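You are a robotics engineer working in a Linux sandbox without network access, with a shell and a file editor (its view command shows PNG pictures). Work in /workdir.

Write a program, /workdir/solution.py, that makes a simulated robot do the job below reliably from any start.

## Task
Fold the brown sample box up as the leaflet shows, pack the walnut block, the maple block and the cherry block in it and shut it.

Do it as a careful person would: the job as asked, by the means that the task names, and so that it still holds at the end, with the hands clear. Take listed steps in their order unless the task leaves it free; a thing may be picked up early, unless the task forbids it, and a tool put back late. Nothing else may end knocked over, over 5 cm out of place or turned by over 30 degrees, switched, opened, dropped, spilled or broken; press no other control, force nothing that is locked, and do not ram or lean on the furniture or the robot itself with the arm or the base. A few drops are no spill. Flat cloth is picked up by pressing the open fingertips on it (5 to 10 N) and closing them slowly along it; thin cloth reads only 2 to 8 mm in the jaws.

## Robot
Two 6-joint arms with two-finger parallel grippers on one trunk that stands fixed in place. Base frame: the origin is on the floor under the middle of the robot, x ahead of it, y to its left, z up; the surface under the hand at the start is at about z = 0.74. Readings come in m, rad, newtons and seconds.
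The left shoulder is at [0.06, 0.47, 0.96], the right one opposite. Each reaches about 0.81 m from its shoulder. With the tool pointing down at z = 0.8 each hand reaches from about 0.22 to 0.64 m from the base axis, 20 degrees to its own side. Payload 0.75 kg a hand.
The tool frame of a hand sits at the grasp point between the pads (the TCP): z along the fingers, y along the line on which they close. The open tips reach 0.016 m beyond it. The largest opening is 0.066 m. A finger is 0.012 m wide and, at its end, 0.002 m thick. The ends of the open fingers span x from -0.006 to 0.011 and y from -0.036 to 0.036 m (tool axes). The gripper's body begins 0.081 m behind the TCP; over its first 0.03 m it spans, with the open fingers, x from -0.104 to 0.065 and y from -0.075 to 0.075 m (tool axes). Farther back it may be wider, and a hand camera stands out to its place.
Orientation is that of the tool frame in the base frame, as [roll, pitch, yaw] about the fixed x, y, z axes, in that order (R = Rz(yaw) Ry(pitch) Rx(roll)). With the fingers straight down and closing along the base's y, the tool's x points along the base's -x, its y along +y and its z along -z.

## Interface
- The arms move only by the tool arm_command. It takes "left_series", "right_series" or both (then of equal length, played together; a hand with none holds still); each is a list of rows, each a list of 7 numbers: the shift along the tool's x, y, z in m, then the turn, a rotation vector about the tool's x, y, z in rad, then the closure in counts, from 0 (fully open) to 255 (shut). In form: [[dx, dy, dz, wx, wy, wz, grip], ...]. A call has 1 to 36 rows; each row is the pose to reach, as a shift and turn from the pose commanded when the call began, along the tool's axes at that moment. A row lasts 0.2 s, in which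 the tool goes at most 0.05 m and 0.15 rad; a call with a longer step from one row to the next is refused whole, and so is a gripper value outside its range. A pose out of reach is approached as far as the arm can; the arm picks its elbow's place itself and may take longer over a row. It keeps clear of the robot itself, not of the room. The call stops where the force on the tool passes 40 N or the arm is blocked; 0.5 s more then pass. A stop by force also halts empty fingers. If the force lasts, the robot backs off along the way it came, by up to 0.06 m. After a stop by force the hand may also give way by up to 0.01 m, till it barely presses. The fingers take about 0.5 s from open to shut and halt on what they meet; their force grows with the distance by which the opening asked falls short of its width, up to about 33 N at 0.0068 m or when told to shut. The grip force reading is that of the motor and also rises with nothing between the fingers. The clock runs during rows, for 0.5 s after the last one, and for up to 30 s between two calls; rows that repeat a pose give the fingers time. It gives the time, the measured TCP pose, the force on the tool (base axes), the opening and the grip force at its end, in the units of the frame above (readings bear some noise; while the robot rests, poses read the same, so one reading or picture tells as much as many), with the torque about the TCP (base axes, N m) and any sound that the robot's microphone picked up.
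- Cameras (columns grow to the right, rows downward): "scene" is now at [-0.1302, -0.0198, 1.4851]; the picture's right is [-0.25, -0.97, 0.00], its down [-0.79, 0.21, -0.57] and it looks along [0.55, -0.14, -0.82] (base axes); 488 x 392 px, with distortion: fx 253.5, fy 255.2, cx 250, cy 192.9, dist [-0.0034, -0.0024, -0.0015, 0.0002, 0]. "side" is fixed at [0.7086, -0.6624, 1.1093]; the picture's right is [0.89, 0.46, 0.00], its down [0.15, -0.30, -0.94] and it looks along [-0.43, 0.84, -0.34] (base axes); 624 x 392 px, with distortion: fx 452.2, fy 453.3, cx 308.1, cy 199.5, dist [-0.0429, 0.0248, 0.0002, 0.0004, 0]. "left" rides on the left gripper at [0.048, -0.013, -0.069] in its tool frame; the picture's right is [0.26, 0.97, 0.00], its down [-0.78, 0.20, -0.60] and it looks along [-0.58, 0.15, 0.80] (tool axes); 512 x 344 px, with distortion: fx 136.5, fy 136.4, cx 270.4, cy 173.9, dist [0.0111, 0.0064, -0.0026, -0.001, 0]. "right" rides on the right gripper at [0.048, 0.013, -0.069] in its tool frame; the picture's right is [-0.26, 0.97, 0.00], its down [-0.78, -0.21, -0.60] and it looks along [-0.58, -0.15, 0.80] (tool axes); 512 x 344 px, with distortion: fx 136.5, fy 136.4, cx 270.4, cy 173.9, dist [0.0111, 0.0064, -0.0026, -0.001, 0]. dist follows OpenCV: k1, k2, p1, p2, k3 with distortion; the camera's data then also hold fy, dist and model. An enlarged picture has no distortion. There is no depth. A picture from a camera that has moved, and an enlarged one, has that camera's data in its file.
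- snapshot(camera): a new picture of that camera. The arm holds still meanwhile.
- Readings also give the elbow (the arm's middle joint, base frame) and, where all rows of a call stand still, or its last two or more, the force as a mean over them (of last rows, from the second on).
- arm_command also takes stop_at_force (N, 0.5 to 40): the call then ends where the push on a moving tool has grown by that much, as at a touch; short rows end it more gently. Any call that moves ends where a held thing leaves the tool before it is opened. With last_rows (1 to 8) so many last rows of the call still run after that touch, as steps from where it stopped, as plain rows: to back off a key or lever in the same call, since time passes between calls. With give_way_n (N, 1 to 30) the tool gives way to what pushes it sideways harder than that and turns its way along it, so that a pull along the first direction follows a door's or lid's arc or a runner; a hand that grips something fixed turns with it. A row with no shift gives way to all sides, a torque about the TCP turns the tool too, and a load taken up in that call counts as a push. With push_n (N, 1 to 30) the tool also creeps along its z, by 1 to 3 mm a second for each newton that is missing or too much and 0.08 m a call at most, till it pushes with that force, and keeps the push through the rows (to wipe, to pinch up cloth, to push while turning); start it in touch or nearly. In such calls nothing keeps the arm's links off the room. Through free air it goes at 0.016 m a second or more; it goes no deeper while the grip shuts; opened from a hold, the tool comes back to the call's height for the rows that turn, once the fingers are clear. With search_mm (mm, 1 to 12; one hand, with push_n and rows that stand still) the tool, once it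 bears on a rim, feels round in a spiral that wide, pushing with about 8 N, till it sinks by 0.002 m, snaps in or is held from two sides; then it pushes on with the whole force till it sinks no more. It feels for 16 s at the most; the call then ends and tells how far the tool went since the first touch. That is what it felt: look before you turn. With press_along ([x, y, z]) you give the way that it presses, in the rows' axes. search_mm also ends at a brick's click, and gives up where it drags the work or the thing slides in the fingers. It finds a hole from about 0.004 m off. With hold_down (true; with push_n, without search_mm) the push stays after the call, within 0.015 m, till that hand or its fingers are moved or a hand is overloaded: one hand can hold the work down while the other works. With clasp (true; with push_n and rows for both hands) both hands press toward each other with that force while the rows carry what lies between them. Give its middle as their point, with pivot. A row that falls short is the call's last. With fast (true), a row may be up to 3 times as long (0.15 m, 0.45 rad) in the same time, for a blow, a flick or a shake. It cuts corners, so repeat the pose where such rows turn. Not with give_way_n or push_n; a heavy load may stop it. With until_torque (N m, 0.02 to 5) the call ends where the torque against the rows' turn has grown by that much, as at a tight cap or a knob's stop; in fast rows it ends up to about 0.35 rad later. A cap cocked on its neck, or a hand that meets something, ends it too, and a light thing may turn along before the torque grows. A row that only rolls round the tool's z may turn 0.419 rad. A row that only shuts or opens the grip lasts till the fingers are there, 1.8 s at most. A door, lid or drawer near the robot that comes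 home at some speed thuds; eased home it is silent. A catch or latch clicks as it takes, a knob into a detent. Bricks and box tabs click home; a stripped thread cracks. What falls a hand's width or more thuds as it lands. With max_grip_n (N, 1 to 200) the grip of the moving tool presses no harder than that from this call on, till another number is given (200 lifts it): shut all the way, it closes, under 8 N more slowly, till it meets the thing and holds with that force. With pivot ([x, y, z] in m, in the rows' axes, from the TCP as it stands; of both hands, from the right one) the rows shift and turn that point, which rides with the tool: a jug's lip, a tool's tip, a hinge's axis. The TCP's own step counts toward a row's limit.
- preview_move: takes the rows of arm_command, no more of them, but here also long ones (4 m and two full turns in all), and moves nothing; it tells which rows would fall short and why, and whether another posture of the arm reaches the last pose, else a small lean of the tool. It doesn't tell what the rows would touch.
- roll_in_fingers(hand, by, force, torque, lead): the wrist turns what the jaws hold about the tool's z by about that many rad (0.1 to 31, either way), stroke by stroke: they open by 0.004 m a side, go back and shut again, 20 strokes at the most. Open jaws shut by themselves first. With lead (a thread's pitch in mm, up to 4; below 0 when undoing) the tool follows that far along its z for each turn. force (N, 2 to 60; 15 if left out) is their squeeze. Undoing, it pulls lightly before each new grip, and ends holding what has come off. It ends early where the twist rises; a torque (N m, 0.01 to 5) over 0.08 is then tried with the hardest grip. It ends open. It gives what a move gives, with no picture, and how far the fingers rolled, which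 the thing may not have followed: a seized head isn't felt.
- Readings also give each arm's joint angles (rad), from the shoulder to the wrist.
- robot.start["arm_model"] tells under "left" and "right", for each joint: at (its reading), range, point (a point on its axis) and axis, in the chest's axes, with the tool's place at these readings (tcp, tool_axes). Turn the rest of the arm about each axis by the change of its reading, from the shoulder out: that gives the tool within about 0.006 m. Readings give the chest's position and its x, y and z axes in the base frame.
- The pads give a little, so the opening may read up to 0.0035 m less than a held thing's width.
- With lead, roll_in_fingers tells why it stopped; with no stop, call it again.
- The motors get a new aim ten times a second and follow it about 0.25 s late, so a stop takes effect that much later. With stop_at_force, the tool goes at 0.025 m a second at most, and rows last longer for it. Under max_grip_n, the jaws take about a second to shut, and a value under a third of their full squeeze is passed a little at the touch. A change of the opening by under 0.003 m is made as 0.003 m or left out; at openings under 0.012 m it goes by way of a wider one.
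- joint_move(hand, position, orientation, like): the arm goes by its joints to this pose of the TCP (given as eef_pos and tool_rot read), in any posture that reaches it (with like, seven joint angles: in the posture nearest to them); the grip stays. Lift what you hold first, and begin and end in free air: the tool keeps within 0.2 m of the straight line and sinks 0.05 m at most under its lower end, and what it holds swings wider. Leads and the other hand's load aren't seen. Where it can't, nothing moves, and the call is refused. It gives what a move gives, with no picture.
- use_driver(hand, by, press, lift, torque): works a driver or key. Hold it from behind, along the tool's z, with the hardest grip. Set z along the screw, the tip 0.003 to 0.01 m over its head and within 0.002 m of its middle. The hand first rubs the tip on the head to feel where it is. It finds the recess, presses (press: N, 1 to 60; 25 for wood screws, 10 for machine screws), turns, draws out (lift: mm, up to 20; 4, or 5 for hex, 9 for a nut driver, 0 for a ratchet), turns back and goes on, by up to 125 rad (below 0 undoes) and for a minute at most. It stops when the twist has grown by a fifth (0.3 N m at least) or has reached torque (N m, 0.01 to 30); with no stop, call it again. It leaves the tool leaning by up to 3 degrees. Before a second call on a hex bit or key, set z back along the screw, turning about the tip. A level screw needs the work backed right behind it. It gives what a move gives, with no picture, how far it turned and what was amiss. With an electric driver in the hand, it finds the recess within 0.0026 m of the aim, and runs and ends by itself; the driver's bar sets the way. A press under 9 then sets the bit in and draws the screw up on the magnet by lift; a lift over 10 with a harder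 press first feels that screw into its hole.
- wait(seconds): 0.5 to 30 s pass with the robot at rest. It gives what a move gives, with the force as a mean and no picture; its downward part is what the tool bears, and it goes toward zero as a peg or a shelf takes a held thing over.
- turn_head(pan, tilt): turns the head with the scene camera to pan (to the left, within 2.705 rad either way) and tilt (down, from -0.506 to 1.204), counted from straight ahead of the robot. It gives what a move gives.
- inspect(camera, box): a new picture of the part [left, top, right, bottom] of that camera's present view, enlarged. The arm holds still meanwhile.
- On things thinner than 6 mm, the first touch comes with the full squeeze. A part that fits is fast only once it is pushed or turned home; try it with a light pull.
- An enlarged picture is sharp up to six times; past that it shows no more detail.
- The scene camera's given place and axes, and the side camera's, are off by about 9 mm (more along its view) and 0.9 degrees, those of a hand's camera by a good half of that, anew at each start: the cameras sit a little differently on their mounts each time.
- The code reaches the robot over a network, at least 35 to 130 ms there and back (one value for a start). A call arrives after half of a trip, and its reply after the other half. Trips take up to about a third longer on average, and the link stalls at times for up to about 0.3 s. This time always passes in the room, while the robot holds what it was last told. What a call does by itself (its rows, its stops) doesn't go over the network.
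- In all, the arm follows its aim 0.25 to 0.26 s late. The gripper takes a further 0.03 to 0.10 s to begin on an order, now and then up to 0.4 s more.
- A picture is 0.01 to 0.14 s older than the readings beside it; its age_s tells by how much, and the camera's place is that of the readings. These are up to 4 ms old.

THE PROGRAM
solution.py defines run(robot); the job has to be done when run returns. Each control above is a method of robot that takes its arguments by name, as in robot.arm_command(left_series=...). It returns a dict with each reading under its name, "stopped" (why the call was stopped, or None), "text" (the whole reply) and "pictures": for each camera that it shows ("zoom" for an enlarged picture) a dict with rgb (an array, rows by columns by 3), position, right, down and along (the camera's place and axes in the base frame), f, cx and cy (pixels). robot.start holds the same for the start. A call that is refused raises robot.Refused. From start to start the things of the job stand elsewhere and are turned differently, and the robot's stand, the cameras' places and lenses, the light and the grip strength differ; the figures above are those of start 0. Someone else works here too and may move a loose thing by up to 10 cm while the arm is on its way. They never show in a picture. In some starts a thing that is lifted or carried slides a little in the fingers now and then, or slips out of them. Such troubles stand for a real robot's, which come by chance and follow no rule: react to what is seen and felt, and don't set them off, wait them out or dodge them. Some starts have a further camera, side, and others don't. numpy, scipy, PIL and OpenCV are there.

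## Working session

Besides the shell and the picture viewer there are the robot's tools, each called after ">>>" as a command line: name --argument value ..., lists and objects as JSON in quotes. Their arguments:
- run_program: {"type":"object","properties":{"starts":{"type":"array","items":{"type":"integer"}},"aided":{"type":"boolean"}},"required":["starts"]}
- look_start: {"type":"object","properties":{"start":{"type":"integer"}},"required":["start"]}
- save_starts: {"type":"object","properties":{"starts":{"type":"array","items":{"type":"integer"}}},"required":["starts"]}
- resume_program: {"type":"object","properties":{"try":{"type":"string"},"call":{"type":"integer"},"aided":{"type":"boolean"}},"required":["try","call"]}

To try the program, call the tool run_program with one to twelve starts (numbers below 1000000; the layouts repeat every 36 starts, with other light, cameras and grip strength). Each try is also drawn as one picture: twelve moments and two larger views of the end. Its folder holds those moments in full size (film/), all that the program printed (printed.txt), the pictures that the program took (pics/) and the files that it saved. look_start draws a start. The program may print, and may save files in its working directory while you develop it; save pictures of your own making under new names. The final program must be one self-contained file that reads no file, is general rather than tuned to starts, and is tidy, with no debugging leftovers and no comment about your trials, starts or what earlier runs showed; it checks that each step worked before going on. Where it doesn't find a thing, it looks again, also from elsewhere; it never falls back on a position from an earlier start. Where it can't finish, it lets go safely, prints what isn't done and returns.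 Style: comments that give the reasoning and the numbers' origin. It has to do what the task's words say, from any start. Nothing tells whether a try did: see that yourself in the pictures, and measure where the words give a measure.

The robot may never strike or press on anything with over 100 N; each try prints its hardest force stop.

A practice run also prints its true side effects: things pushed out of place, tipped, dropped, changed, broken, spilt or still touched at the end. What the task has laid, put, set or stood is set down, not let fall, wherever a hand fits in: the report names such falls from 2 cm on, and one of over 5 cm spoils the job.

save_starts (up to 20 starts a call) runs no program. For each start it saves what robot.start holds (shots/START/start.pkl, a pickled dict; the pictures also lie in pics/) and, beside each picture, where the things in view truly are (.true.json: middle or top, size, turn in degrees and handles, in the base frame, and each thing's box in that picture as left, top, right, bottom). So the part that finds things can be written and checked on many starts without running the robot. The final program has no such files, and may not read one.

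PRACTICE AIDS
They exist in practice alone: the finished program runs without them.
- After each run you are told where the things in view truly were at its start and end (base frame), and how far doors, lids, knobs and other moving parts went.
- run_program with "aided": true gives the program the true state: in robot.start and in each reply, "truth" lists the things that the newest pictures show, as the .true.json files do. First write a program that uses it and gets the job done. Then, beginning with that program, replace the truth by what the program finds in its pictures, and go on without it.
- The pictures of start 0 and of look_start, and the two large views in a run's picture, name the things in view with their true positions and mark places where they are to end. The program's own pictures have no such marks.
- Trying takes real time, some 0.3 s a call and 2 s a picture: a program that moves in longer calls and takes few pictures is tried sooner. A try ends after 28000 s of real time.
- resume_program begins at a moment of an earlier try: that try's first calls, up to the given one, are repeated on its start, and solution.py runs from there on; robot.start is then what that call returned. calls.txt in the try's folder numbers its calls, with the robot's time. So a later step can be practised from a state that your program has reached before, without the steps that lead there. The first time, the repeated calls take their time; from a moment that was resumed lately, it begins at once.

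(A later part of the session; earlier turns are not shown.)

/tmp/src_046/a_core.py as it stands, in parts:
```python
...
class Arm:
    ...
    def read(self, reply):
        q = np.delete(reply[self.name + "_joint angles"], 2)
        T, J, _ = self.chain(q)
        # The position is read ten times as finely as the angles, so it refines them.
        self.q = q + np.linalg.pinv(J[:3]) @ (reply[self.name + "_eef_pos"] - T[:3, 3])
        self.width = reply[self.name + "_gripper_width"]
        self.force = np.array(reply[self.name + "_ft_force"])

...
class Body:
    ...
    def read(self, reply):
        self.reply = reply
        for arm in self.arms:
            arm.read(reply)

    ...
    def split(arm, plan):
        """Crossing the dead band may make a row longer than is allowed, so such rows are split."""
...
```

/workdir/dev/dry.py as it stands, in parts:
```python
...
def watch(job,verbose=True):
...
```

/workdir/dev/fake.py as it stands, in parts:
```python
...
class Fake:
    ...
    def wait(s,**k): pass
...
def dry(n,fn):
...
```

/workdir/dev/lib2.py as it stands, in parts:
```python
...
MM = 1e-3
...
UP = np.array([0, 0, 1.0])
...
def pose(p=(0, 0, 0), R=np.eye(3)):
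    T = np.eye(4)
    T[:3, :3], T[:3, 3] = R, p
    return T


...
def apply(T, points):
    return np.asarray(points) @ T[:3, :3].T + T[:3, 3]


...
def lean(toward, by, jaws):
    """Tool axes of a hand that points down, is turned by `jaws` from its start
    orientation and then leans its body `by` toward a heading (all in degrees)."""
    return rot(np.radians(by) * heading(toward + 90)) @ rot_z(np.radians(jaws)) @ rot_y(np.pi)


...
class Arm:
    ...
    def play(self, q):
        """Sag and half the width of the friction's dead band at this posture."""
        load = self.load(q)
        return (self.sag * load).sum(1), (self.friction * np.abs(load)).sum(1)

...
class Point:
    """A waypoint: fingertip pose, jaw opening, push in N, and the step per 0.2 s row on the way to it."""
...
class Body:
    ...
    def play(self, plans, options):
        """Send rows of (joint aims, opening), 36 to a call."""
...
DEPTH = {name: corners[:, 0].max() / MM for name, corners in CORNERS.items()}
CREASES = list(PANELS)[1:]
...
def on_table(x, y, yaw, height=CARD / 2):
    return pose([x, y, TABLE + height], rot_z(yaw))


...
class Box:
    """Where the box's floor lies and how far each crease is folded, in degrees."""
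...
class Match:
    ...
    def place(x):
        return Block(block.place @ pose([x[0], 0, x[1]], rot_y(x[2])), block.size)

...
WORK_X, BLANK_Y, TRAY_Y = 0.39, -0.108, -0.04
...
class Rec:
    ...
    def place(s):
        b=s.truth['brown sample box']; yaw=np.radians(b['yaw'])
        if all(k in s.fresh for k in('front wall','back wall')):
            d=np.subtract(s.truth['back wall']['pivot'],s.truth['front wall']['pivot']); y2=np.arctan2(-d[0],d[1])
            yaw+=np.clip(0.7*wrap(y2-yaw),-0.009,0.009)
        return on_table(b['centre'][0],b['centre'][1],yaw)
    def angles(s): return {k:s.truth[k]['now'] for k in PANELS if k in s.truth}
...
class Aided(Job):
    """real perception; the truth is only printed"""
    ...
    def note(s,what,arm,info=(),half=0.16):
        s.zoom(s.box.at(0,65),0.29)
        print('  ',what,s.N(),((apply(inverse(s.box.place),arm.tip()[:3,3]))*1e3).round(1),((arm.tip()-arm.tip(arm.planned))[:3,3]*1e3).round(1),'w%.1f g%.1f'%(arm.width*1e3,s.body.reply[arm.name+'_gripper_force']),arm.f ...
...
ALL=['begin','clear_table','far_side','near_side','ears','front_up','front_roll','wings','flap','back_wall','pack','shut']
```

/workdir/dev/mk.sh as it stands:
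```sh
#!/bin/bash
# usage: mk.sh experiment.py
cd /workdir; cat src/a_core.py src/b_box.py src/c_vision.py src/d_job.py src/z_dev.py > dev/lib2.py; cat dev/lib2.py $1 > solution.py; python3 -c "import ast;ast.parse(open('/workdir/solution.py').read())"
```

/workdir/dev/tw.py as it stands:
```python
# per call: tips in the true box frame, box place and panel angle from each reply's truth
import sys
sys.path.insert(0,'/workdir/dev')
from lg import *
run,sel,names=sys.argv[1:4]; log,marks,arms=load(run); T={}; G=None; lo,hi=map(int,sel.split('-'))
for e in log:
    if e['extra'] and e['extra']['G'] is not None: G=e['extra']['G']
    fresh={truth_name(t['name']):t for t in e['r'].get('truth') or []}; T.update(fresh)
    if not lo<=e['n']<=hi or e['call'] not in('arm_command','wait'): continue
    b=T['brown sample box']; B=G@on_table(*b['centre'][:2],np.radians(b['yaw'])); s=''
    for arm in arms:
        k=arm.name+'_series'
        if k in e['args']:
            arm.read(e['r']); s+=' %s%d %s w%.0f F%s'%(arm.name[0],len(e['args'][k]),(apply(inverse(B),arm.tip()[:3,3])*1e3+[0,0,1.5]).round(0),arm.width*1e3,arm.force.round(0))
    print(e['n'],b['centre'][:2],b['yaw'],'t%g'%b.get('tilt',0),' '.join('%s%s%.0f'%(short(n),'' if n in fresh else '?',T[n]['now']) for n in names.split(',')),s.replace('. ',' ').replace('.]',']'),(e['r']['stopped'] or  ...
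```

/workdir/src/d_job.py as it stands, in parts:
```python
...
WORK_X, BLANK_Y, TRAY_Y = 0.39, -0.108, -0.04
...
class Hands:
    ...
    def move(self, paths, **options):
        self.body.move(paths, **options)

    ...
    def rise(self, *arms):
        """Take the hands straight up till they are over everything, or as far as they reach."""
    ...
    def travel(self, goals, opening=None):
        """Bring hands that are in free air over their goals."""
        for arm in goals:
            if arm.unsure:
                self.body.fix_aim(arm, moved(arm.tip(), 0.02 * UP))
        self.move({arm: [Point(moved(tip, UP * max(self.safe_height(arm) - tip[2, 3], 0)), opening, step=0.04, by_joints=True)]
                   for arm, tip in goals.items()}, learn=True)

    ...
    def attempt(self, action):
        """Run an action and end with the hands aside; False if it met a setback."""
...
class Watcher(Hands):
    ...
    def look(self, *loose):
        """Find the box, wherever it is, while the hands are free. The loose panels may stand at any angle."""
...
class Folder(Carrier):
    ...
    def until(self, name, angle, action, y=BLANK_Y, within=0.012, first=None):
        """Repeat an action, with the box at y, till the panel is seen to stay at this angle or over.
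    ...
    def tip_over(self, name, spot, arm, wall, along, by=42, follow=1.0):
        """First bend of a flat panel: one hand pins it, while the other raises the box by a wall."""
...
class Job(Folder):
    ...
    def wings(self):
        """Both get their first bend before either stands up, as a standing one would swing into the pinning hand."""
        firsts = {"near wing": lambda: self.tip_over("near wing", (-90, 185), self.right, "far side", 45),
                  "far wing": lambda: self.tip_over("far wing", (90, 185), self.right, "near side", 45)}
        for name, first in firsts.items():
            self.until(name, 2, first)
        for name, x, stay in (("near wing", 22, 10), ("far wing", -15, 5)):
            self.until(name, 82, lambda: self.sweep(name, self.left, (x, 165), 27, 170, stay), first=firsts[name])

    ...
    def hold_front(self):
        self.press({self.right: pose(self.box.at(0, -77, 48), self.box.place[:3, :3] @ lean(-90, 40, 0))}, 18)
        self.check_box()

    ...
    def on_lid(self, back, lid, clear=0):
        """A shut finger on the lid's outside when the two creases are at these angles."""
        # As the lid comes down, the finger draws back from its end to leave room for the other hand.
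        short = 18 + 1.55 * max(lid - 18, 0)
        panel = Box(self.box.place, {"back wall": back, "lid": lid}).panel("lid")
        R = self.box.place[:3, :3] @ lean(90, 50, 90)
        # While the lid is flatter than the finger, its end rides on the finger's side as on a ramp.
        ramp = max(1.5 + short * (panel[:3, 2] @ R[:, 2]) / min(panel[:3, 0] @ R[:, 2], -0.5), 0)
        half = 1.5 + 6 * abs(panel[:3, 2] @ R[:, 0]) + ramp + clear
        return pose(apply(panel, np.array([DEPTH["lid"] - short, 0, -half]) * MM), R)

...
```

```bash
cd /workdir && python3 dev/tw.py 046_start9 354-392 "near wing,far wing,lid,back wall"; ls dev notes* 2>/dev/null
```

```text
354 [0.384, -0.11] 0.0 t0 nW8 fW8 lid0 bw-0  r15 [ 21 165  91] w0 F[-12 -15   3] 
356 [0.385, -0.109] 0.0 t0 nW8 fW8 lid0 bw-0  r8 [ 18 165   4] w0 F[-15 -20  24] 
358 [0.385, -0.108] 0.0 t0 nW8 fW8 lid0 bw-0  l19 [-85 242  89] w66 F[-7 12  3] 
359 [0.385, -0.108] 0.0 t0 nW8 fW8 lid0 bw-0  l10 [-86 243   4] w66 F[ 1 -1 13] 
360 [0.385, -0.108] 0.0 t0 nW8 fW8 lid0 bw-0  l6 [-88 242   3] w57 F[-11   3  17] 
361 [0.385, -0.11] -3.0 t0 nW76 fW8 lid0 bw-0  l21 [-56 242   3] w46 F[-18  14  10] 
362 [0.385, -0.11] -3.0 t0 nW76 fW8 lid0 bw-0  
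363 [0.383, -0.109] -4.0 t0 nW64 fW8 lid0 bw-0  l6 [-71 240  25] w45 F[  9 -14  -9] 
364 [0.383, -0.109] -4.0 t0 nW42 fW8 lid0 bw-0  l2 [-74 238  29] w66 F[  9 -13  -6] 
365 [0.383, -0.109] -4.0 t0 nW42 fW8 lid0 bw-0  l7 [-77 238  90] w66 F[-1  2 -8] 
366 [0.382, -0.109] -4.0 t0 nW42 fW8 lid0 bw-0  r8 [ 12 166  88] w0 F[-1 -1 -8] 
367 [0.382, -0.109] -4.0 t0 nW42 fW8 lid0 bw?-0  l19 [-99 502 259] w66 F[12 -5  2] r19 [ -48 -294  260] w0 F[11  5  1] 
369 [0.382, -0.109] -4.0 t0 nW42 fW?8 lid?0 bw-0  r14 [-78   0  90] w34 F[ -8 -11   2] 
371 [0.382, -0.109] -4.0 t0 nW42 fW?8 lid?0 bw-0  r6 [-82   0  22] w34 F[2 2 5] 
372 [0.381, -0.109] -4.0 t0 nW42 fW?8 lid?0 bw0  r5 [-81   0  22] w2 F[ 1 -1  4] 
373 [0.385, -0.109] 0.0 t0 nW42 fW?8 lid?0 bw0  r1 [-80  -0  22] w2 F[ 8 13 -6] 
374 [0.386, -0.109] 0.0 t0 nW42 fW?8 lid?0 bw-0  r7 [-79   1  59] w34 F[-2 -1 -8] 
375 [0.386, -0.109] 0.0 t0 nW42 fW?8 lid?0 bw-0  r5 [-78   0  92] w34 F[-1  0 -8] 
376 [0.386, -0.109] 0.0 t0 nW42 fW8 lid0 bw?-0  l15 [-68 509 259] w66 F[12 -4  3] r15 [ -72 -291  259] w34 F[10  3  2] 
378 [0.386, -0.109] 0.0 t0 nW42 fW8 lid0 bw-0  r16 [ 22 166  92] w0 F[-12 -15   3] 
380 [0.386, -0.109] 0.0 t0 nW42 fW8 lid0 bw-0  r9 [ 18 166   4] w0 F[ 2  2 22] 
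382 [0.386, -0.109] 0.0 t0 nW42 fW8 lid0 bw-0  l19 [-88 244  90] w66 F[-7 12  2] 
383 [0.386, -0.109] 0.0 t0 nW42 fW8 lid0 bw-0  l9 [-89 242  12] w66 F[ 0 -1  5] 
384 [0.386, -0.109] 0.0 t0 nW42 fW8 lid0 bw-0  l6 [-80 243  13] w45 F[-7 11  4] 
385 [0.385, -0.108] -1.0 t0 nW172 fW8 lid0 bw-0  l17 [-32 242   9] w44 F[-5  7 11] 
386 [0.385, -0.108] -1.0 t0 nW172 fW8 lid0 bw-0  
387 [0.385, -0.108] -1.0 t0 nW103 fW8 lid0 bw-0  l6 [-58 240  26] w45 F[ 11 -13  -6] 
388 [0.385, -0.108] -1.0 t0 nW103 fW8 lid0 bw-0  l2 [-62 240  27] w66 F[ 11 -12  -6] 
389 [0.385, -0.108] -1.0 t0 nW103 fW8 lid0 bw-0  l7 [-64 239  90] w66 F[ -1   3 -10] 
390 [0.385, -0.108] -1.0 t0 nW103 fW8 lid0 bw-0  r8 [ 18 166  91] w0 F[-1 -0 -7] 
391 [0.385, -0.108] -1.0 t0 nW103 fW8 lid0 bw?-0  l19 [-76 507 261] w66 F[12 -4  2] r19 [ -68 -296  260] w0 F[12  5  1] 
dev:
an1.py
an2.py
an3.py
an4.py
an5.py
b0.py
base0.py
cal_exp.py
col.py
d_job_042.py
dry.py
e1.py
e2.py
e3.py
e4.py
e5.py
e6.py
e7.py
e8.py
e9.py
ev2.py
ev_block.py
ev_box.py
ev_seq.py
exp_base.py
fake.py
flat0.py
kin0.py
lg.py
lib1.py
lib2.py
mk.sh
mont.py
o.sh
old_vision0.py
prim.py
rect.py
rp.py
s2.py
sh_block.py
sh_fit.py
sum.py
t_all.py
tk.py
tr.py
tw.py
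vis.py
x1.py
x2.py
x3.py
```

```bash
cd /workdir && cat src/a_core.py src/b_box.py src/c_vision.py src/d_job.py > /tmp/final.py && cat > dev/unused.py <<'E'
import ast,sys,re,collections
src=open(sys.argv[1]).read(); t=ast.parse(src)
loads=collections.Counter()
for n in ast.walk(t):
    if isinstance(n,ast.Name) and isinstance(n.ctx,ast.Load): loads[n.id]+=1
    if isinstance(n,ast.Attribute) and isinstance(n.ctx,ast.Load): loads[n.attr]+=1
for n in ast.walk(t):
    if isinstance(n,(ast.FunctionDef,ast.ClassDef)) and not loads[n.name] and not n.name.startswith('__'): print('unused def',n.name)
    if isinstance(n,ast.Attribute) and isinstance(n.ctx,ast.Store) and not loads[n.attr]: print('unused attr',n.attr,n.lineno)
    if isinstance(n,(ast.Import,ast.ImportFrom)):
        for a in n.names:
            if not loads[a.asname or a.name]: print('unused import',a.name)
for n in t.body:
    if isinstance(n,ast.Assign):
        for x in ast.walk(n):
            if isinstance(x,ast.Name) and isinstance(x.ctx,ast.Store) and not loads[x.id] and x.id!='_': print('unused global',x.id)
for f in ast.walk(t):
    if isinstance(f,ast.FunctionDef):
        L={n.id for n in ast.walk(f) if isinstance(n,ast.Name) and isinstance(n.ctx,ast.Load)}
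        S={n.id for n in ast.walk(f) if isinstance(n,ast.Name) and isinstance(n.ctx,ast.Store)}|{a.arg for a in f.args.args}
        u=S-L-{'_','self','cls'}
        if u: print('unused local',f.name,u)
print('long lines',[i+1 for i,l in enumerate(src.split('\n')) if len(l)>130])
E
python3 dev/unused.py /tmp/final.py; grep -n "\.force\b\|\.reply\b" /tmp/final.py
```

```text
unused def run
unused local learn {'friction', 'sag'}
long lines [125, 395, 397, 400, 737, 760, 1032, 1852, 1855, 1892]
232:        self.force = np.array(reply[self.name + "_ft_force"])
271:        self.reply = reply
341:            self.heard += self.reply["text"]
342:            stopped = self.reply["stopped"] or ("out of reach" in self.reply["text"] and "out of reach")
```

View /workdir/runs/046_start5/film.png

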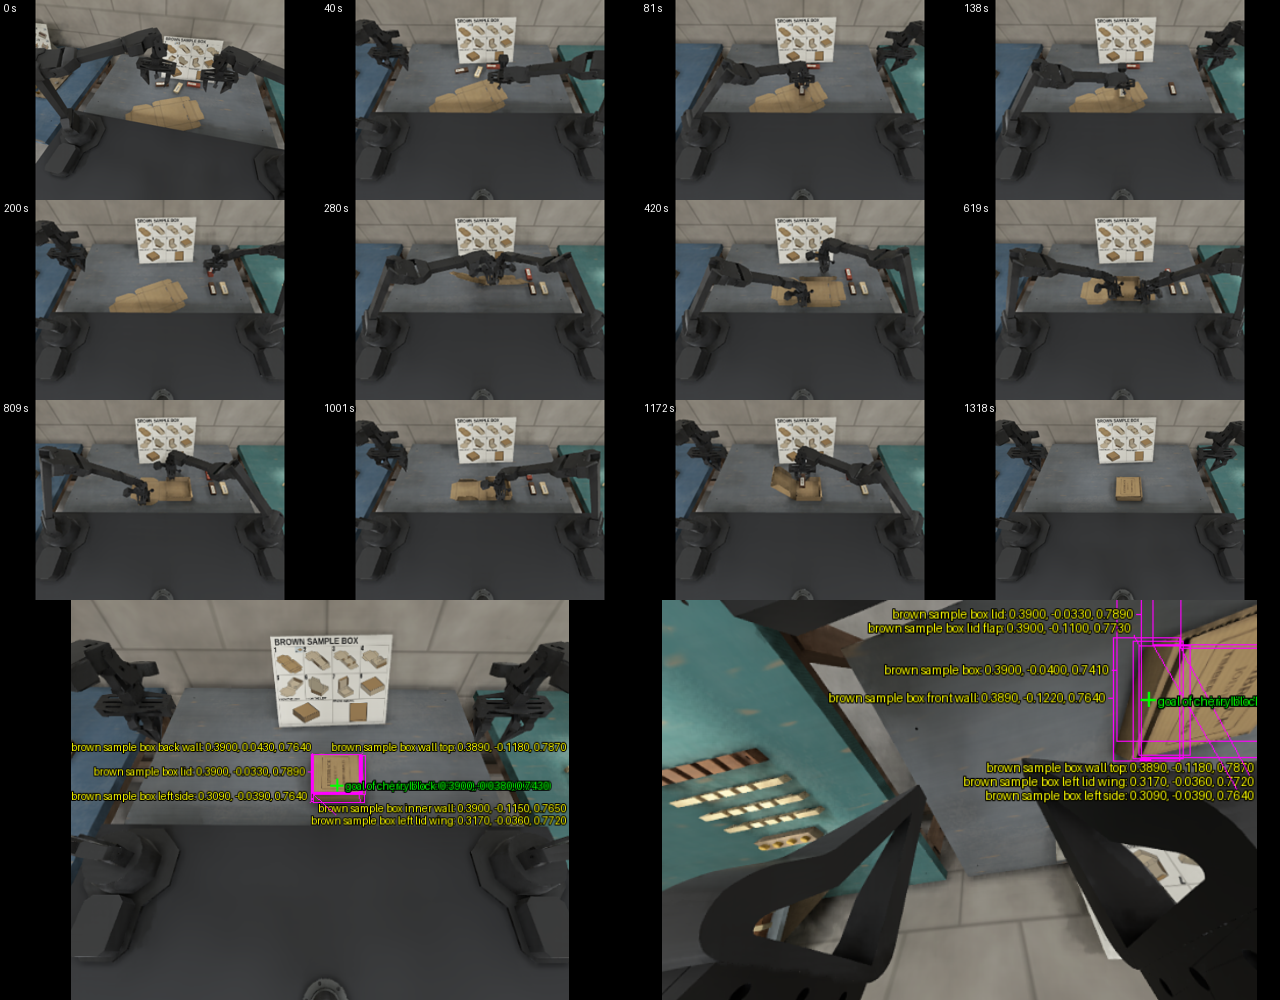

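```bash
cd /workdir && ls *.png runs/00*/ 2>/dev/null | head -60; ls runs/001_start0/pics | head -20
```

```text
m.png
m2.png

runs/002_start0/:
calls.txt
film
film.png
pics
printed.txt
solution.py

runs/003_start0/:
calls.txt
film
film.png
pics
printed.txt
solution.py

runs/004_start1/:
calls.txt
film
film.png
log.pkl
pics
printed.txt
solution.py

runs/005_start1/:
calls.txt
film
film.png
log.pkl
pics
printed.txt
solution.py

runs/006_start1/:
calls.txt
film
film.png
log.pkl
pics
printed.txt
solution.py

runs/007_start1/:
calls.txt
film
film.png
log.pkl
pics
printed.txt
solution.py

runs/007_start7/:
calls.txt
film
film.png
log.pklls: cannot access 'runs/001_start0/pics': No such file or directory
```

```bash
cd /workdir && ls runs/002_start0/pics | head -30; ls runs/003_start0/pics | head -30; python3 - <<'E'
import cv2,glob,numpy as np
best=[]
for f in glob.glob('runs/00[2-6]*/pics/*zoom*.png'):
    im=cv2.imread(f); best.append(((im.min(-1)>170).mean(),f,im.shape))
print(sorted(best)[-8:])
E
```

```text
000_left.json
000_left.png
000_right.json
000_right.png
000_scene.json
000_scene.png
000_side.json
000_side.png
002_scene.json
002_scene.png
003_zoom.json
003_zoom.png
004_zoom.json
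004_zoom.png
005_zoom.json
005_zoom.png
000_left.json
000_left.png
000_right.json
000_right.png
000_scene.json
000_scene.png
000_side.json
000_side.png
003_scene.json
003_scene.png
004_zoom.json
004_zoom.png
005_zoom.json
005_zoom.png
006_zoom.json
006_zoom.png
007_zoom.json
007_zoom.png
008_zoom.json
008_zoom.png
009_zoom.json
009_zoom.png
[(np.float64(0.03575087822014052), 'runs/005_start1/pics/005_zoom.png', (392, 488, 3)), (np.float64(0.09546984777517564), 'runs/002_start0/pics/003_zoom.png', (392, 488, 3)), (np.float64(0.09840770324523251), 'runs/003_start0/pics/007_zoom.png', (392, 488, 3)), (np.float64(0.12845537805286047), 'runs/003_start0/pics/004_zoom.png', (392, 488, 3)), (np.float64(0.19790272666443626), 'runs/003_start0/pics/008_zoom.png', (392, 488, 3)), (np.float64(0.2073226831716293), 'runs/003_start0/pics/005_zoom.png', (392, 488, 3)), (np.float64(0.22972927203757226), 'runs/002_start0/pics/004_zoom.png', (346, 512, 3)), (np.float64(0.31041945466711274), 'runs/003_start0/pics/006_zoom.png', (392, 488, 3))]
```

```bash
cd /workdir && python3 - <<'E'
import cv2,numpy as np
a=[cv2.resize(cv2.imread('runs/003_start0/pics/%03d_zoom.png'%k),None,fx=1.3,fy=1.3,interpolation=cv2.INTER_CUBIC) for k in (5,6,8,9)]
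cv2.imwrite('m.png',np.vstack([np.hstack(a[:2]),np.hstack(a[2:])]))
E
```

```text
(no output)
```

View /workdir/m.png

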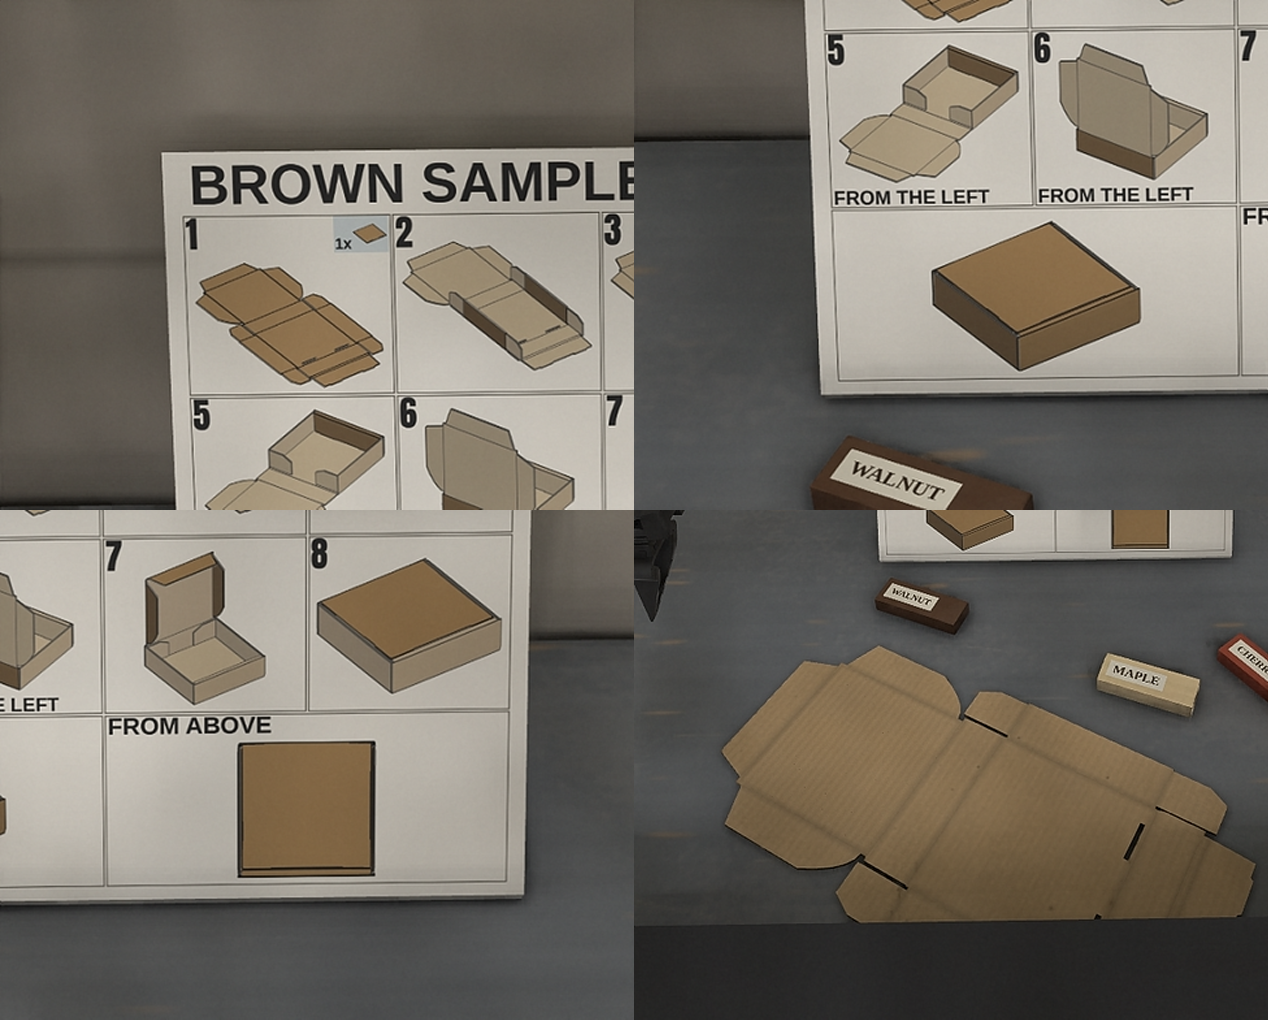

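```bash
cd /workdir && python3 - <<'E'
p='src/d_job.py'; s=open(p).read()
s=s.replace("""(x, 165), 27, 170, stay), first=firsts[name])""","""(x, 165), 27, 160, 6), first=firsts[name])""")
s=s.replace("""for name, x, stay in (("near wing", 22, 10), ("far wing", -15, 5)):""","""for name, x in (("near wing", 22), ("far wing", -15)):""")
s=s.replace("""        return pose(apply(panel, np.array([DEPTH["lid"] - short, 0, -half]) * MM), R)""",
"""        end = DEPTH["lid"] + DEPTH["flap"] * (self.box.angles["flap"] < 20)
        return pose(apply(panel, np.array([end - short, 0, -half]) * MM), R)""")
open(p,'w').write(s)
E
cat > dev/x2.py <<'E'
def first(job):
    job.until("back wall", 9, lambda: job.tip_over("back wall", (0, 106), job.right, "front wall", 0, 45, 0.6), TRAY_Y, 0.015)
def up(job):
    job.until("back wall", 33, job.back_up, TRAY_Y, 0.015)
def lay(job,stay):
    job.hold_front()
    b,l=job.box.angles['back wall'],job.box.angles['lid']
    def on(s,clear=0):
        panel=Box(job.box.place,{'back wall':s*b,'lid':s*l}).panel('lid')
        return pose(apply(panel,np.array([60,0,3.5+clear])*MM),job.box.place[:3,:3]@lean(90,10,90))
    job.travel({job.left:on(1,12)},0.0)
    job.move({job.left:[Point(on(1,12),step=0.015)]})
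    for a,c in((1,0.66),(0.66,0.33),(0.33,0)):
        job.move({job.left:[Point(on(s),step=0.008) for s in np.linspace(a,c,4)]}); job.note('lay',job.left)
    job.move({job.left:[Point(on(0),push=-10*UP,dwell=2)]}); job.note('flat',job.left)
    if stay: job.robot.wait(seconds=stay)
    job.move({job.left:[Point(on(s,4),step=0.01) for s in np.linspace(0,1,8)]}); job.note('back',job.left)
    job.rise(*job.arms)
def lay0(job):
    job.attempt(lambda:lay(job,0)); job.look('back wall','lid')
def lay30(job):
    job.attempt(lambda:lay(job,30)); job.look('back wall','lid')
def run(robot):
    Aided.traced=('pinch','raise_lid')
    if robot.start['time']>1: play(robot,[first,up,lay0,lay30,lay30],('046_start*','front_roll'))
    else: play(robot,ALL,quiet=True)
E
dev/mk.sh dev/x2.py; grep -n "MARK" runs/046_start5/out.txt; cat dev/t_all.py; cat dev/fake.py | head -60
```

```text
4:MARK begin 42 t 64
19:MARK clear_table 143 t 210
30:MARK far_side 211 t 385
35:MARK near_side 247 t 504
42:MARK ears 316 t 670
46:MARK front_up 342 t 728
50:MARK front_roll 362 t 774
59:MARK wings 449 t 994
64:MARK flap 484 t 1071
69:MARK back_wall 517 t 1153
78:MARK pack 576 t 1234
81:MARK shut 594 t 1317
82:MARK end 594 t 1317
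exec(open('/workdir/dev/dry.py').read())
def g(job):
    watch(job)
    for st in steps: print(st); getattr(job,st)()
    print(job.nrows,job.ncalls)
steps=ALL[1:] if len(sys.argv)<3 else sys.argv[2].split(',')
for n in sys.argv[1].split(','):
    print('== start',n); dry(int(n),g)
# kinematic dry run: checks only that the code runs and the poses are reachable
import sys,pickle,json,glob
exec(open('/workdir/solution.py').read())
class Fake:
    Refused=Exception
    def __init__(s,n):
        s.start=pickle.load(open(f'/workdir/shots/{n}/start.pkl','rb'))
    def wait(s,**k): pass
NEXT={'far side':(10,86),'near side':(11,85),'front wall':(7,38),'inner wall':(90,),'near wing':(11,90),'far wing':(11,90),'flap':(8,68),'back wall':(16,43),'lid':(90,)}
class Dry(Job):
    def look(s,*loose):
        if 'inner wall' in loose: s.box.angles['front wall']=90; s.body.heard='click click'
        if 'lid' in loose and sys._getframe(1).f_code.co_name=='shut': s.box.angles.update({'back wall':88,'lid':92})
        for n in loose[:1] if sys._getframe(1).f_code.co_name=='until' else ():
            a=s.box.angles; was=s.was.get(n,0); a[n]=s.was[n]=next((x for x in NEXT.get(n,(84,)) if x>was+1),was)
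            if n=='inner wall': a['front wall']=a['wall top']=90
    def find_blocks(s):
        if sys._getframe(1).f_code.co_name=='pack':
            for b in s.blocks.values():
                if s.in_box(b.place) and abs((inverse(s.box.place)@b.place)[1,3]+0.004)<0.002: b.place=moved(b.place,[0,0.013,0])
    def pack(s):
        s.box.angles.update({**dict.fromkeys(CREASES,90),'back wall':42,'lid':6,'flap':67}); s.box.place=on_table(WORK_X,TRAY_Y,0); Job.pack(s)
    def glance(s,*loose): return True
    def in_fingers(s,name,arm,planned): return apply(planned,CUBE*LYING),0
    def block_shift(s,name,arm): return np.eye(4)
    def check_grip(s,name,arm): pass
    def pull(s,name):
        print('  pull',name); Job.pull(s,name); b=s.blocks[name]; arm=min(s.arms,key=lambda a:np.linalg.norm(a.shoulder-b.place[:3,3]))
        b.place=moved(b.place,0.05*unit((arm.shoulder-b.place[:3,3])*[1,1,0]))
    def put(s,name,arm,tip,*a):
        print('  put',name,arm.name,tip[:3,3].round(3),'lean %.0f'%np.degrees(np.arccos(-tip[2,2]))); Job.put(s,name,arm,tip,*a)
LEAF=[(.58,-.2,.22),(.6,-.26,.16),(.58,-.24,.18),(.62,-.21,.21),(.63,-.23,.19),(.66,-.23,.19),(.59,0,.42),(.6,-.04,.38),(.61,-.16,.26),(.58,-.04,.38),(.6,-.2,.22),(.65,-.19,.23)]
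def dry(n,fn):
    f=Fake(n); job=Dry(f); body=job.body; job.was={}
    T={}
    for g in glob.glob(f'/workdir/shots/{n}/pics/*.true.json'):
        for t in json.load(open(g))['things']: T[t['name']]=t
    b=T['brown sample box']; job.box=Box(on_table(*b['centre'][:2],np.radians(b['yaw'])))
    job.blocks={k:Block(on_table(*T[k+' block']['centre'][:2],np.radians(T[k+' block']['yaw']),0.009)) for k in BLOCKS}
    x,a,b=LEAF[n]; job.leaflet=np.array([[x,a,TABLE],[x,b,TABLE],[x+.105,a,TABLE+.18],[x+.105,b,TABLE+.18]]); job.table_edge=find_table_edge(View(f.start['pictures']['scene']))
    job.nrows=0
    for a in job.arms: a.planned=a.q=a.joints_for(rest(a))
    fn(job)
```

```bash
cd /workdir && sed -i 's/"front wall", 0, 45, 0.6), TRAY_Y, 0.015)/"front wall", 0, 45, 0.8))/; s/job.back_up, TRAY_Y, 0.015)/job.back_up)/' dev/x2.py && dev/mk.sh dev/x2.py && cat dev/dry.py && cat > /tmp/t.py <<'E'
exec(open('/workdir/dev/dry.py').read())
def g(job):
    watch(job); job.note=lambda *a:None
    job.box=Box(on_table(WORK_X,BLANK_Y,0),{**dict.fromkeys(CREASES,90),'back wall':0,'lid':0,'flap':0,'near wing':0,'far wing':0}); job.blocks={}
    for st in (first,up,lay0): print(st.__name__); st(job)
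    print(job.nrows)
dry(5,g)
E
python3 /tmp/t.py
```

```text
# kinematic dry run with a rough collision model (no simulation)
exec(open('/workdir/dev/fake.py').read())
def grid3(x,y,z,st=8):
    a=[np.linspace(l,h,int((h-l)/st)+2) for l,h in (x,y,z)]
    P=np.array(list(itertools.product(*a))); keep=sum((P[:,i]==a[i][0])|(P[:,i]==a[i][-1]) for i in range(3))>0
    return P[keep]*MM
def hand_points(arm,q,w):
    F=[]
    for side in (1,-1):
        c=finger_hull(side,w).reshape(5,4,3)
        for a,b in zip(c[:-1],c[1:]):
            for s in np.linspace(0,1,5): F.append(a+s*(b-a))
    F=np.vstack(F); y=13*arm.sign
    B=np.vstack([grid3((-18,18),(-80,80),(-125,-97)),grid3((30,66),(y-16,y+16),(-105,-72)),grid3((-106,-60),(-22,22),(-165,-115)),grid3((-40,40),(-40,40),(-215,-125),12)])
    T=arm.tip(q); _,_,(sh,el,wr)=arm.chain(q)
    A=np.vstack([a+s*(b-a) for a,b in ((sh,el),(el,wr)) for s in np.linspace(0,1,15)])
    return apply(T,F),apply(T,B),A
def watch(job,verbose=True):
    body=job.body; job.tag=''
    def move(paths,**o):
        R={arm:Body.rows(arm,pts) for arm,pts in paths.items()}; n=max(map(len,R.values())); worst=[9,9,9,9,9]
        for i in range(n):
            for arm,rows in R.items():
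                q,w,p=rows[min(i,len(rows)-1)]; arm.planned=arm.q=q; arm.opening=w; arm.width=max(w,0.002); arm.push=p
            H=[hand_points(a,a.q,a.opening) for a in job.arms]; P=[np.vstack(h[:2]) for h in H]
            d=min(gap(*P),gap(H[0][2],P[1])-0.04,gap(H[1][2],P[0])-0.04)
            allp=np.vstack(P); deck=np.hypot(np.maximum(allp[:,0]-0.17,0),np.maximum(allp[:,2]-0.833,0)).min()
            worst=np.minimum(worst,[d,min(h[1][:,2].min() for h in H)-TABLE,deck,min(a.q[4] for a in job.arms),min(a.q[2] for a in job.arms)])
        job.nrows+=n; job.ncalls+=1
        if verbose and (worst[0]<0.025 or worst[1]<0.03 or worst[2]<0.015 or worst[3]<0.4): print('   ',job.ncalls,'hands %.0f body-table %.0f deck %.0f q4 %.2f q2 %.2f'%(*(np.array(worst[:3])*1e3),*worst[3:]))
        return None
    body.move=move; job.ncalls=0; job.note=lambda *a,**k:None; job.slow=False
first
    6 hands 21 body-table 64 deck 140 q4 0.65 q2 0.74
up
    13 hands 110 body-table 29 deck 140 q4 0.68 q2 1.27
lay0
326
```

>>> resume_program --try "046_start5" --call 362 --aided true

```text
start 5: the program ran to its end; ended at 968 s after 105 calls; force stops 0; side effects: none; picture: runs/049_start5/film.png
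truly, at the start (base frame, m): brown sample box middle [0.329, 0.026, 0.741], turned 23.0 degrees; walnut block middle [0.564, 0.159, 0.749], turned -75.0 degrees; brown sample box inside top [0.328, 0.028, 0.743], turned 23.0 degrees; maple block middle [0.552, 0.032, 0.749], turned -17.0 degrees; cherry block middle [0.608, -0.079, 0.749], turned -91.0 degrees; brown sample box left front ear middle [0.276, -0.113, 0.741], turned to -0.0 degrees (shut 90.0, open 0.0); brown sample box inner wall middle [0.391, -0.117, 0.741], turned to 0.0 degrees (shut 90.0, open 0.0); brown sample box wall top middle [0.381, -0.093, 0.741], turned to -0.0 degrees (shut 90.0, open 0.0); brown sample box front wall middle [0.371, -0.069, 0.741], turned to -0.0 degrees (shut 90.0, open 0.0); brown sample box left side middle [0.234, -0.015, 0.741], turned to 0.0 degrees (shut 90.0, open 0.0); brown sample box right front ear middle [0.467, -0.03, 0.741], turned to -0.0 degrees (shut 90.0, open 0.0); brown sample box back wall middle [0.288, 0.122, 0.741], turned to -0.0 degrees (shut 90.0, open 0.0); brown sample box left back ear middle [0.193, 0.08, 0.741], turned to 0.0 degrees (shut 90.0, open 0.0); brown sample box lid middle [0.248, 0.213, 0.741], turned to -0.0 degrees (shut 90.0, open 0.0); brown sample box left lid wing middle [0.161, 0.178, 0.741], turned to 0.0 degrees (shut 90.0, open 0.0); brown sample box right side middle [0.425, 0.068, 0.741], turned to 0.0 degrees (shut 90.0, open 0.0)
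truly, at the end (base frame, m): brown sample box middle [0.394, -0.101, 0.741], turned 0.0 degrees; walnut block middle [0.403, -0.338, 0.749], turned 1.0 degrees; brown sample box inside top [0.394, -0.099, 0.743], turned 0.0 degrees; maple block middle [0.405, -0.418, 0.749], turned 2.0 degrees; cherry block middle [0.532, -0.336, 0.749], turned 180.0 degrees; brown sample box wall top middle [0.395, -0.18, 0.787], turned to 86.7 degrees (shut 90.0, open 0.0); brown sample box lid flap middle [0.394, 0.194, 0.774], turned to 0.2 degrees (shut 90.0, open 0.0); brown sample box left front ear middle [0.342, -0.18, 0.764], turned to 89.6 degrees (shut 90.0, open 0.0); brown sample box front wall middle [0.395, -0.183, 0.764], turned to 89.4 degrees (shut 90.0, open 0.0); brown sample box inner wall middle [0.395, -0.176, 0.765], turned to 92.4 degrees (shut 90.0, open 0.0); brown sample box right front ear middle [0.448, -0.179, 0.764], turned to 89.6 degrees (shut 90.0, open 0.0); brown sample box left side middle [0.313, -0.101, 0.764], turned to 90.4 degrees (shut 90.0, open 0.0); brown sample box left lid wing middle [0.3, 0.103, 0.761], turned to 1.2 degrees (shut 90.0, open 0.0); brown sample box lid middle [0.394, 0.101, 0.76], turned to -0.6 degrees (shut 90.0, open 0.0); brown sample box right side middle [0.476, -0.101, 0.764], turned to 89.1 degrees (shut 90.0, open 0.0); brown sample box right lid wing middle [0.488, 0.104, 0.761], turned to 1.2 degrees (shut 90.0, open 0.0)
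truly, parts that move: brown sample box left front ear turns from 90 (shut) to 0 (open) degrees: -0 at the start, -45 to 162.1 on the way, 89.6 at the end; brown sample box inner wall turns from 90 (shut) to 0 (open) degrees: 0 at the start, 0 to 109.6 on the way, 92.4 at the end; brown sample box wall top turns from 90 (shut) to 0 (open) degrees: -0 at the start, -0 to 98 on the way, 86.7 at the end; brown sample box front wall turns from 90 (shut) to 0 (open) degrees: -0 at the start, -0 to 90.7 on the way, 89.4 at the end; brown sample box left side turns from 90 (shut) to 0 (open) degrees: 0 at the start, 0 to 150.5 on the way, 90.4 at the end; brown sample box right front ear turns from 90 (shut) to 0 (open) degrees: -0 at the start, -23.8 to 162.3 on the way, 89.6 at the end; brown sample box back wall turns from 90 (shut) to 0 (open) degrees: -0 at the start, -1.4 to 17.7 on the way, 9.1 at the end; brown sample box left back ear turns from 90 (shut) to 0 (open) degrees: 0 at the start, -45 to 162.5 on the way, 92.3 at the end
y1 t17 iw=93 bw=18
    look 389 until  moved 1 err 0.9 -0.3 -0.7 bw=7/10 lid=4/-0 cpu 2.5
    look 393 hold  moved 21 err 10.5 1.9 3.9  cpu 0.7
setback: the box is no longer where it was
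    look 398 until  moved 19 err -0.5 -0.4 -0.0 bw=8/10 lid=1/-1 cpu 2.8
    look 402 hold  moved 21 err 9.3 -1.0 4.5  cpu 0.5
setback: the box is no longer where it was
    look 407 until  moved 19 err -1.0 -0.6 -0.5 bw=8/9 lid=0/-1 cpu 3.0
    look 411 hold  moved 20 err 10.0 -1.3 4.1  cpu 0.7
setback: the box is no longer where it was
    look 416 until  moved 19 err -0.2 -0.0 -0.1 bw=8/9 lid=-0/-1 cpu 2.8
   pinch:12 420 [-82.3   0.2  20.6] [-0.2  0.3 -0.5] w33.8 g0.0 [0.  0.6 5.6] [0.398, -0.101] y-1 t0 wt=87 bw=9
   pinch:13 422 [-82.6   0.3  19.2] [-0.5  0.4 -1.9] w1.9 g28.8 [0.4 1.  4.4] [0.397, -0.1] y-1 t0 
   pinch:16 424 [-88.1  -4.3  19.9] [ 0.9  0.2 -1.2] w1.9 g28.8 [ 9.9 12.6 -6. ] [0.391, -0.103] y1 t0 
    look 428 settle  moved 0 err -0.0 -0.4 -0.7  cpu 0.2
    look 432 hold  moved 19 err 9.8 -0.6 3.6  cpu 0.8
setback: the box is no longer where it was
    look 437 until  moved 20 err -0.4 -0.5 -0.6 bw=7/9 lid=1/-1 cpu 2.8
    look 441 hold  moved 19 err 9.5 -0.6 3.4  cpu 0.8
setback: the box is no longer where it was
    look 446 until  moved 18 err -0.8 -0.8 -0.2 bw=7/9 lid=1/-1 cpu 3.2
   pinch:12 450 [-83.5   0.3  21.8] [-1.1  0.3  0.7] w33.8 g0.0 [1.4 3.  5.3] [0.4, -0.101] y-1 t0 
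   pinch:13 452 [-83.7  -0.3  19.4] [-1.3 -0.3 -1.7] w1.9 g29.3 [2.1 1.7 6.4] [0.398, -0.102] y-1 t0 
   pinch:16 454 [-90.4  -3.8  20.2] [ 0.3  0.1 -0.9] w1.9 g29.0 [ 9.5 13.3 -7.2] [0.39, -0.102] y1 t1 
    look 458 settle  moved 1 err 0.4 -1.0 -0.7  cpu 0.2
    look 462 hold  moved 20 err 10.4 -0.9 3.7  cpu 0.7
setback: the box is no longer where it was
    look 467 until  moved 18 err 0.1 -0.6 -0.2 bw=8/9 lid=1/-1 cpu 3.3
Traceback (most recent call last):
  File "solution.py", line 2030, in play
    getattr(job,step)() if isinstance(step,str) else step(job)
                                                     ~~~~^^^^^
  File "solution.py", line 2039, in first
    job.until("back wall", 9, lambda: job.tip_over("back wall", (0, 106), job.right, "front wall", 0, 45, 0.8))
    ~~~~~~~~~^^^^^^^^^^^^^^^^^^^^^^^^^^^^^^^^^^^^^^^^^^^^^^^^^^^^^^^^^^^^^^^^^^^^^^^^^^^^^^^^^^^^^^^^^^^^^^^^^^
  File "solution.py", line 1524, in until
    raise Trouble(f"the {name} does not stay folded")
<run_path>.Trouble: the back wall does not stay folded
MARK end 467 t 968
real s 149 calls 105
```

```bash
cd /workdir && head -32 runs/049_start5/printed.txt | cut -c1-200; python3 dev/tw.py 049_start5 374-395 "back wall,lid,near back ear,far back ear"
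```

```text
resumed /workdir/runs/046_start5/marks.pkl front_roll 0.0075
== first
   pinch:12 366 [-82.3   0.9  22.3] [0.2 0.9 1.2] w33.6 g0.0 [1.8 2.5 5.7] [0.394, -0.037] y1 t0 fw=89 wt=88 iw=91 fs=89 ns=90 ffe=90 nfe=90 fbe=92 nbe=93
   pinch:13 368 [-83.1  -0.3  19.4] [-0.6 -0.4 -1.7] w1.9 g28.7 [2.2 3.8 4.8] [0.393, -0.037] y1 t1 
   pinch:16 370 [-86.1 -65.3  20.1] [ 0.   0.4 -1. ] w1.9 g28.8 [ 9.4 13.8 -7.1] [0.391, -0.102] y1 t1 
    look 374 settle  moved 1 err -0.1 -0.8 -0.5  cpu 0.2
   pinch:12 381 [ -0.1 -77.4  21.3] [-0.1  1.3  0.4] w33.8 g0.0 [2.2 0.3 6.5] [0.391, -0.103] y1 t0 
   pinch:13 383 [ -0.5 -77.7  19.9] [-0.5  1.  -1.1] w8.6 g21.0 [6.3 5.  8.8] [0.391, -0.103] y1 t0 
   pinch:16 385 [ -0.4 -63.7  68.4] [-0.4 -0.6 -3.9] w9.1 g22.4 [14.  15.2 -5.8] [0.39, -0.099] y1 t17 iw=93 bw=18
    look 389 until  moved 1 err 0.9 -0.3 -0.7 bw=7/10 lid=4/-0 cpu 2.5
    look 393 hold  moved 21 err 10.5 1.9 3.9  cpu 0.7
setback: the box is no longer where it was
    look 398 until  moved 19 err -0.5 -0.4 -0.0 bw=8/10 lid=1/-1 cpu 2.8
    look 402 hold  moved 21 err 9.3 -1.0 4.5  cpu 0.5
setback: the box is no longer where it was
    look 407 until  moved 19 err -1.0 -0.6 -0.5 bw=8/9 lid=0/-1 cpu 3.0
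    look 411 hold  moved 20 err 10.0 -1.3 4.1  cpu 0.7
setback: the box is no longer where it was
    look 416 until  moved 19 err -0.2 -0.0 -0.1 bw=8/9 lid=-0/-1 cpu 2.8
   pinch:12 420 [-82.3   0.2  20.6] [-0.2  0.3 -0.5] w33.8 g0.0 [0.  0.6 5.6] [0.398, -0.101] y-1 t0 wt=87 bw=9
   pinch:13 422 [-82.6   0.3  19.2] [-0.5  0.4 -1.9] w1.9 g28.8 [0.4 1.  4.4] [0.397, -0.1] y-1 t0 
   pinch:16 424 [-88.1  -4.3  19.9] [ 0.9  0.2 -1.2] w1.9 g28.8 [ 9.9 12.6 -6. ] [0.391, -0.103] y1 t0 
    look 428 settle  moved 0 err -0.0 -0.4 -0.7  cpu 0.2
    look 432 hold  moved 19 err 9.8 -0.6 3.6  cpu 0.8
setback: the box is no longer where it was
    look 437 until  moved 20 err -0.4 -0.5 -0.6 bw=7/9 lid=1/-1 cpu 2.8
    look 441 hold  moved 19 err 9.5 -0.6 3.4  cpu 0.8
setback: the box is no longer where it was
    look 446 until  moved 18 err -0.8 -0.8 -0.2 bw=7/9 lid=1/-1 cpu 3.2
   pinch:12 450 [-83.5   0.3  21.8] [-1.1  0.3  0.7] w33.8 g0.0 [1.4 3.  5.3] [0.4, -0.101] y-1 t0 
   pinch:13 452 [-83.7  -0.3  19.4] [-1.3 -0.3 -1.7] w1.9 g29.3 [2.1 1.7 6.4] [0.398, -0.102] y-1 t0 
   pinch:16 454 [-90.4  -3.8  20.2] [ 0.3  0.1 -0.9] w1.9 g29.0 [ 9.5 13.3 -7.2] [0.39, -0.102] y1 t1 
375 [0.391, -0.102] 1.0 t0 bw-0 lid-0 nbe93 fbe92  l15 [  1 106  91] w0 F[-10  12   2] 
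377 [0.391, -0.103] 1.0 t0 bw-0 lid0 nbe93 fbe92  l9 [ -1 108   4] w0 F[ 0  4 26] 
379 [0.391, -0.103] 1.0 t0 bw-0 lid0 nbe93 fbe92  r8 [ -1 -79  92] w34 F[-10  -9   2] 
380 [0.391, -0.103] 1.0 t0 bw-0 lid0 nbe93 fbe92  r6 [ -1 -77  23] w34 F[2 0 6] 
382 [0.391, -0.103] 1.0 t0 bw-0 lid0 nbe93 fbe92  r5 [ -1 -77  21] w9 F[6 5 9] 
384 [0.39, -0.099] 1.0 t18 bw18 lid0 nbe92 fbe92  r22 [ -0 -67  70] w9 F[14 15 -6] 
386 [0.39, -0.102] 1.0 t9 bw9 lid0 nbe92 fbe92  r7 [ -0 -56 106] w34 F[  0  -1 -10] 
387 [0.39, -0.103] 1.0 t0 bw10 lid-0 nbe92 fbe92  l8 [  1 106  89] w0 F[ 0  0 -8] r8 [ -0 -55 113] w34 F[ 1 -1 -8] 
388 [0.39, -0.103] 1.0 t0 bw?10 lid-0 nbe?92 fbe?92  l15 [-63 507 260] w0 F[11 -4  2] r15 [ -72 -290  259] w34 F[12  4  2] 
390 [0.39, -0.103] 1.0 t0 bw10 lid-0 nbe92 fbe92  l15 [  2 106  93] w0 F[-10  12   2] 
392 [0.39, -0.102] 1.0 t10 bw10 lid0 nbe92 fbe92  l8 [  1 105   4] w0 F[-2  4 25] 
394 [0.39, -0.102] 1.0 t10 bw10 lid-0 nbe92 fbe92  l4 [ -1 104   5] w12 F[-10  12   6] 
395 [0.393, -0.102] 0.0 t0 bw10 lid-1 nbe92 fbe92  l8 [ -4 120  34] w66 F[ 10 -13  -8] 
```

```bash
cd /workdir && sed -i "s/play(robot,\[first,up,lay0,lay30,lay30\],('046_start\*','front_roll'))/play(robot,[up,lay0,lay30,lay30],('049_start*','end'))/; s/Aided.traced=('pinch','raise_lid')/Aided.traced=('raise_lid',)/" dev/x2.py && dev/mk.sh dev/x2.py && tail -4 dev/x2.py
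```

```text
def run(robot):
    Aided.traced=('raise_lid',)
    if robot.start['time']>1: play(robot,[up,lay0,lay30,lay30],('049_start*','end'))
    else: play(robot,ALL,quiet=True)
```

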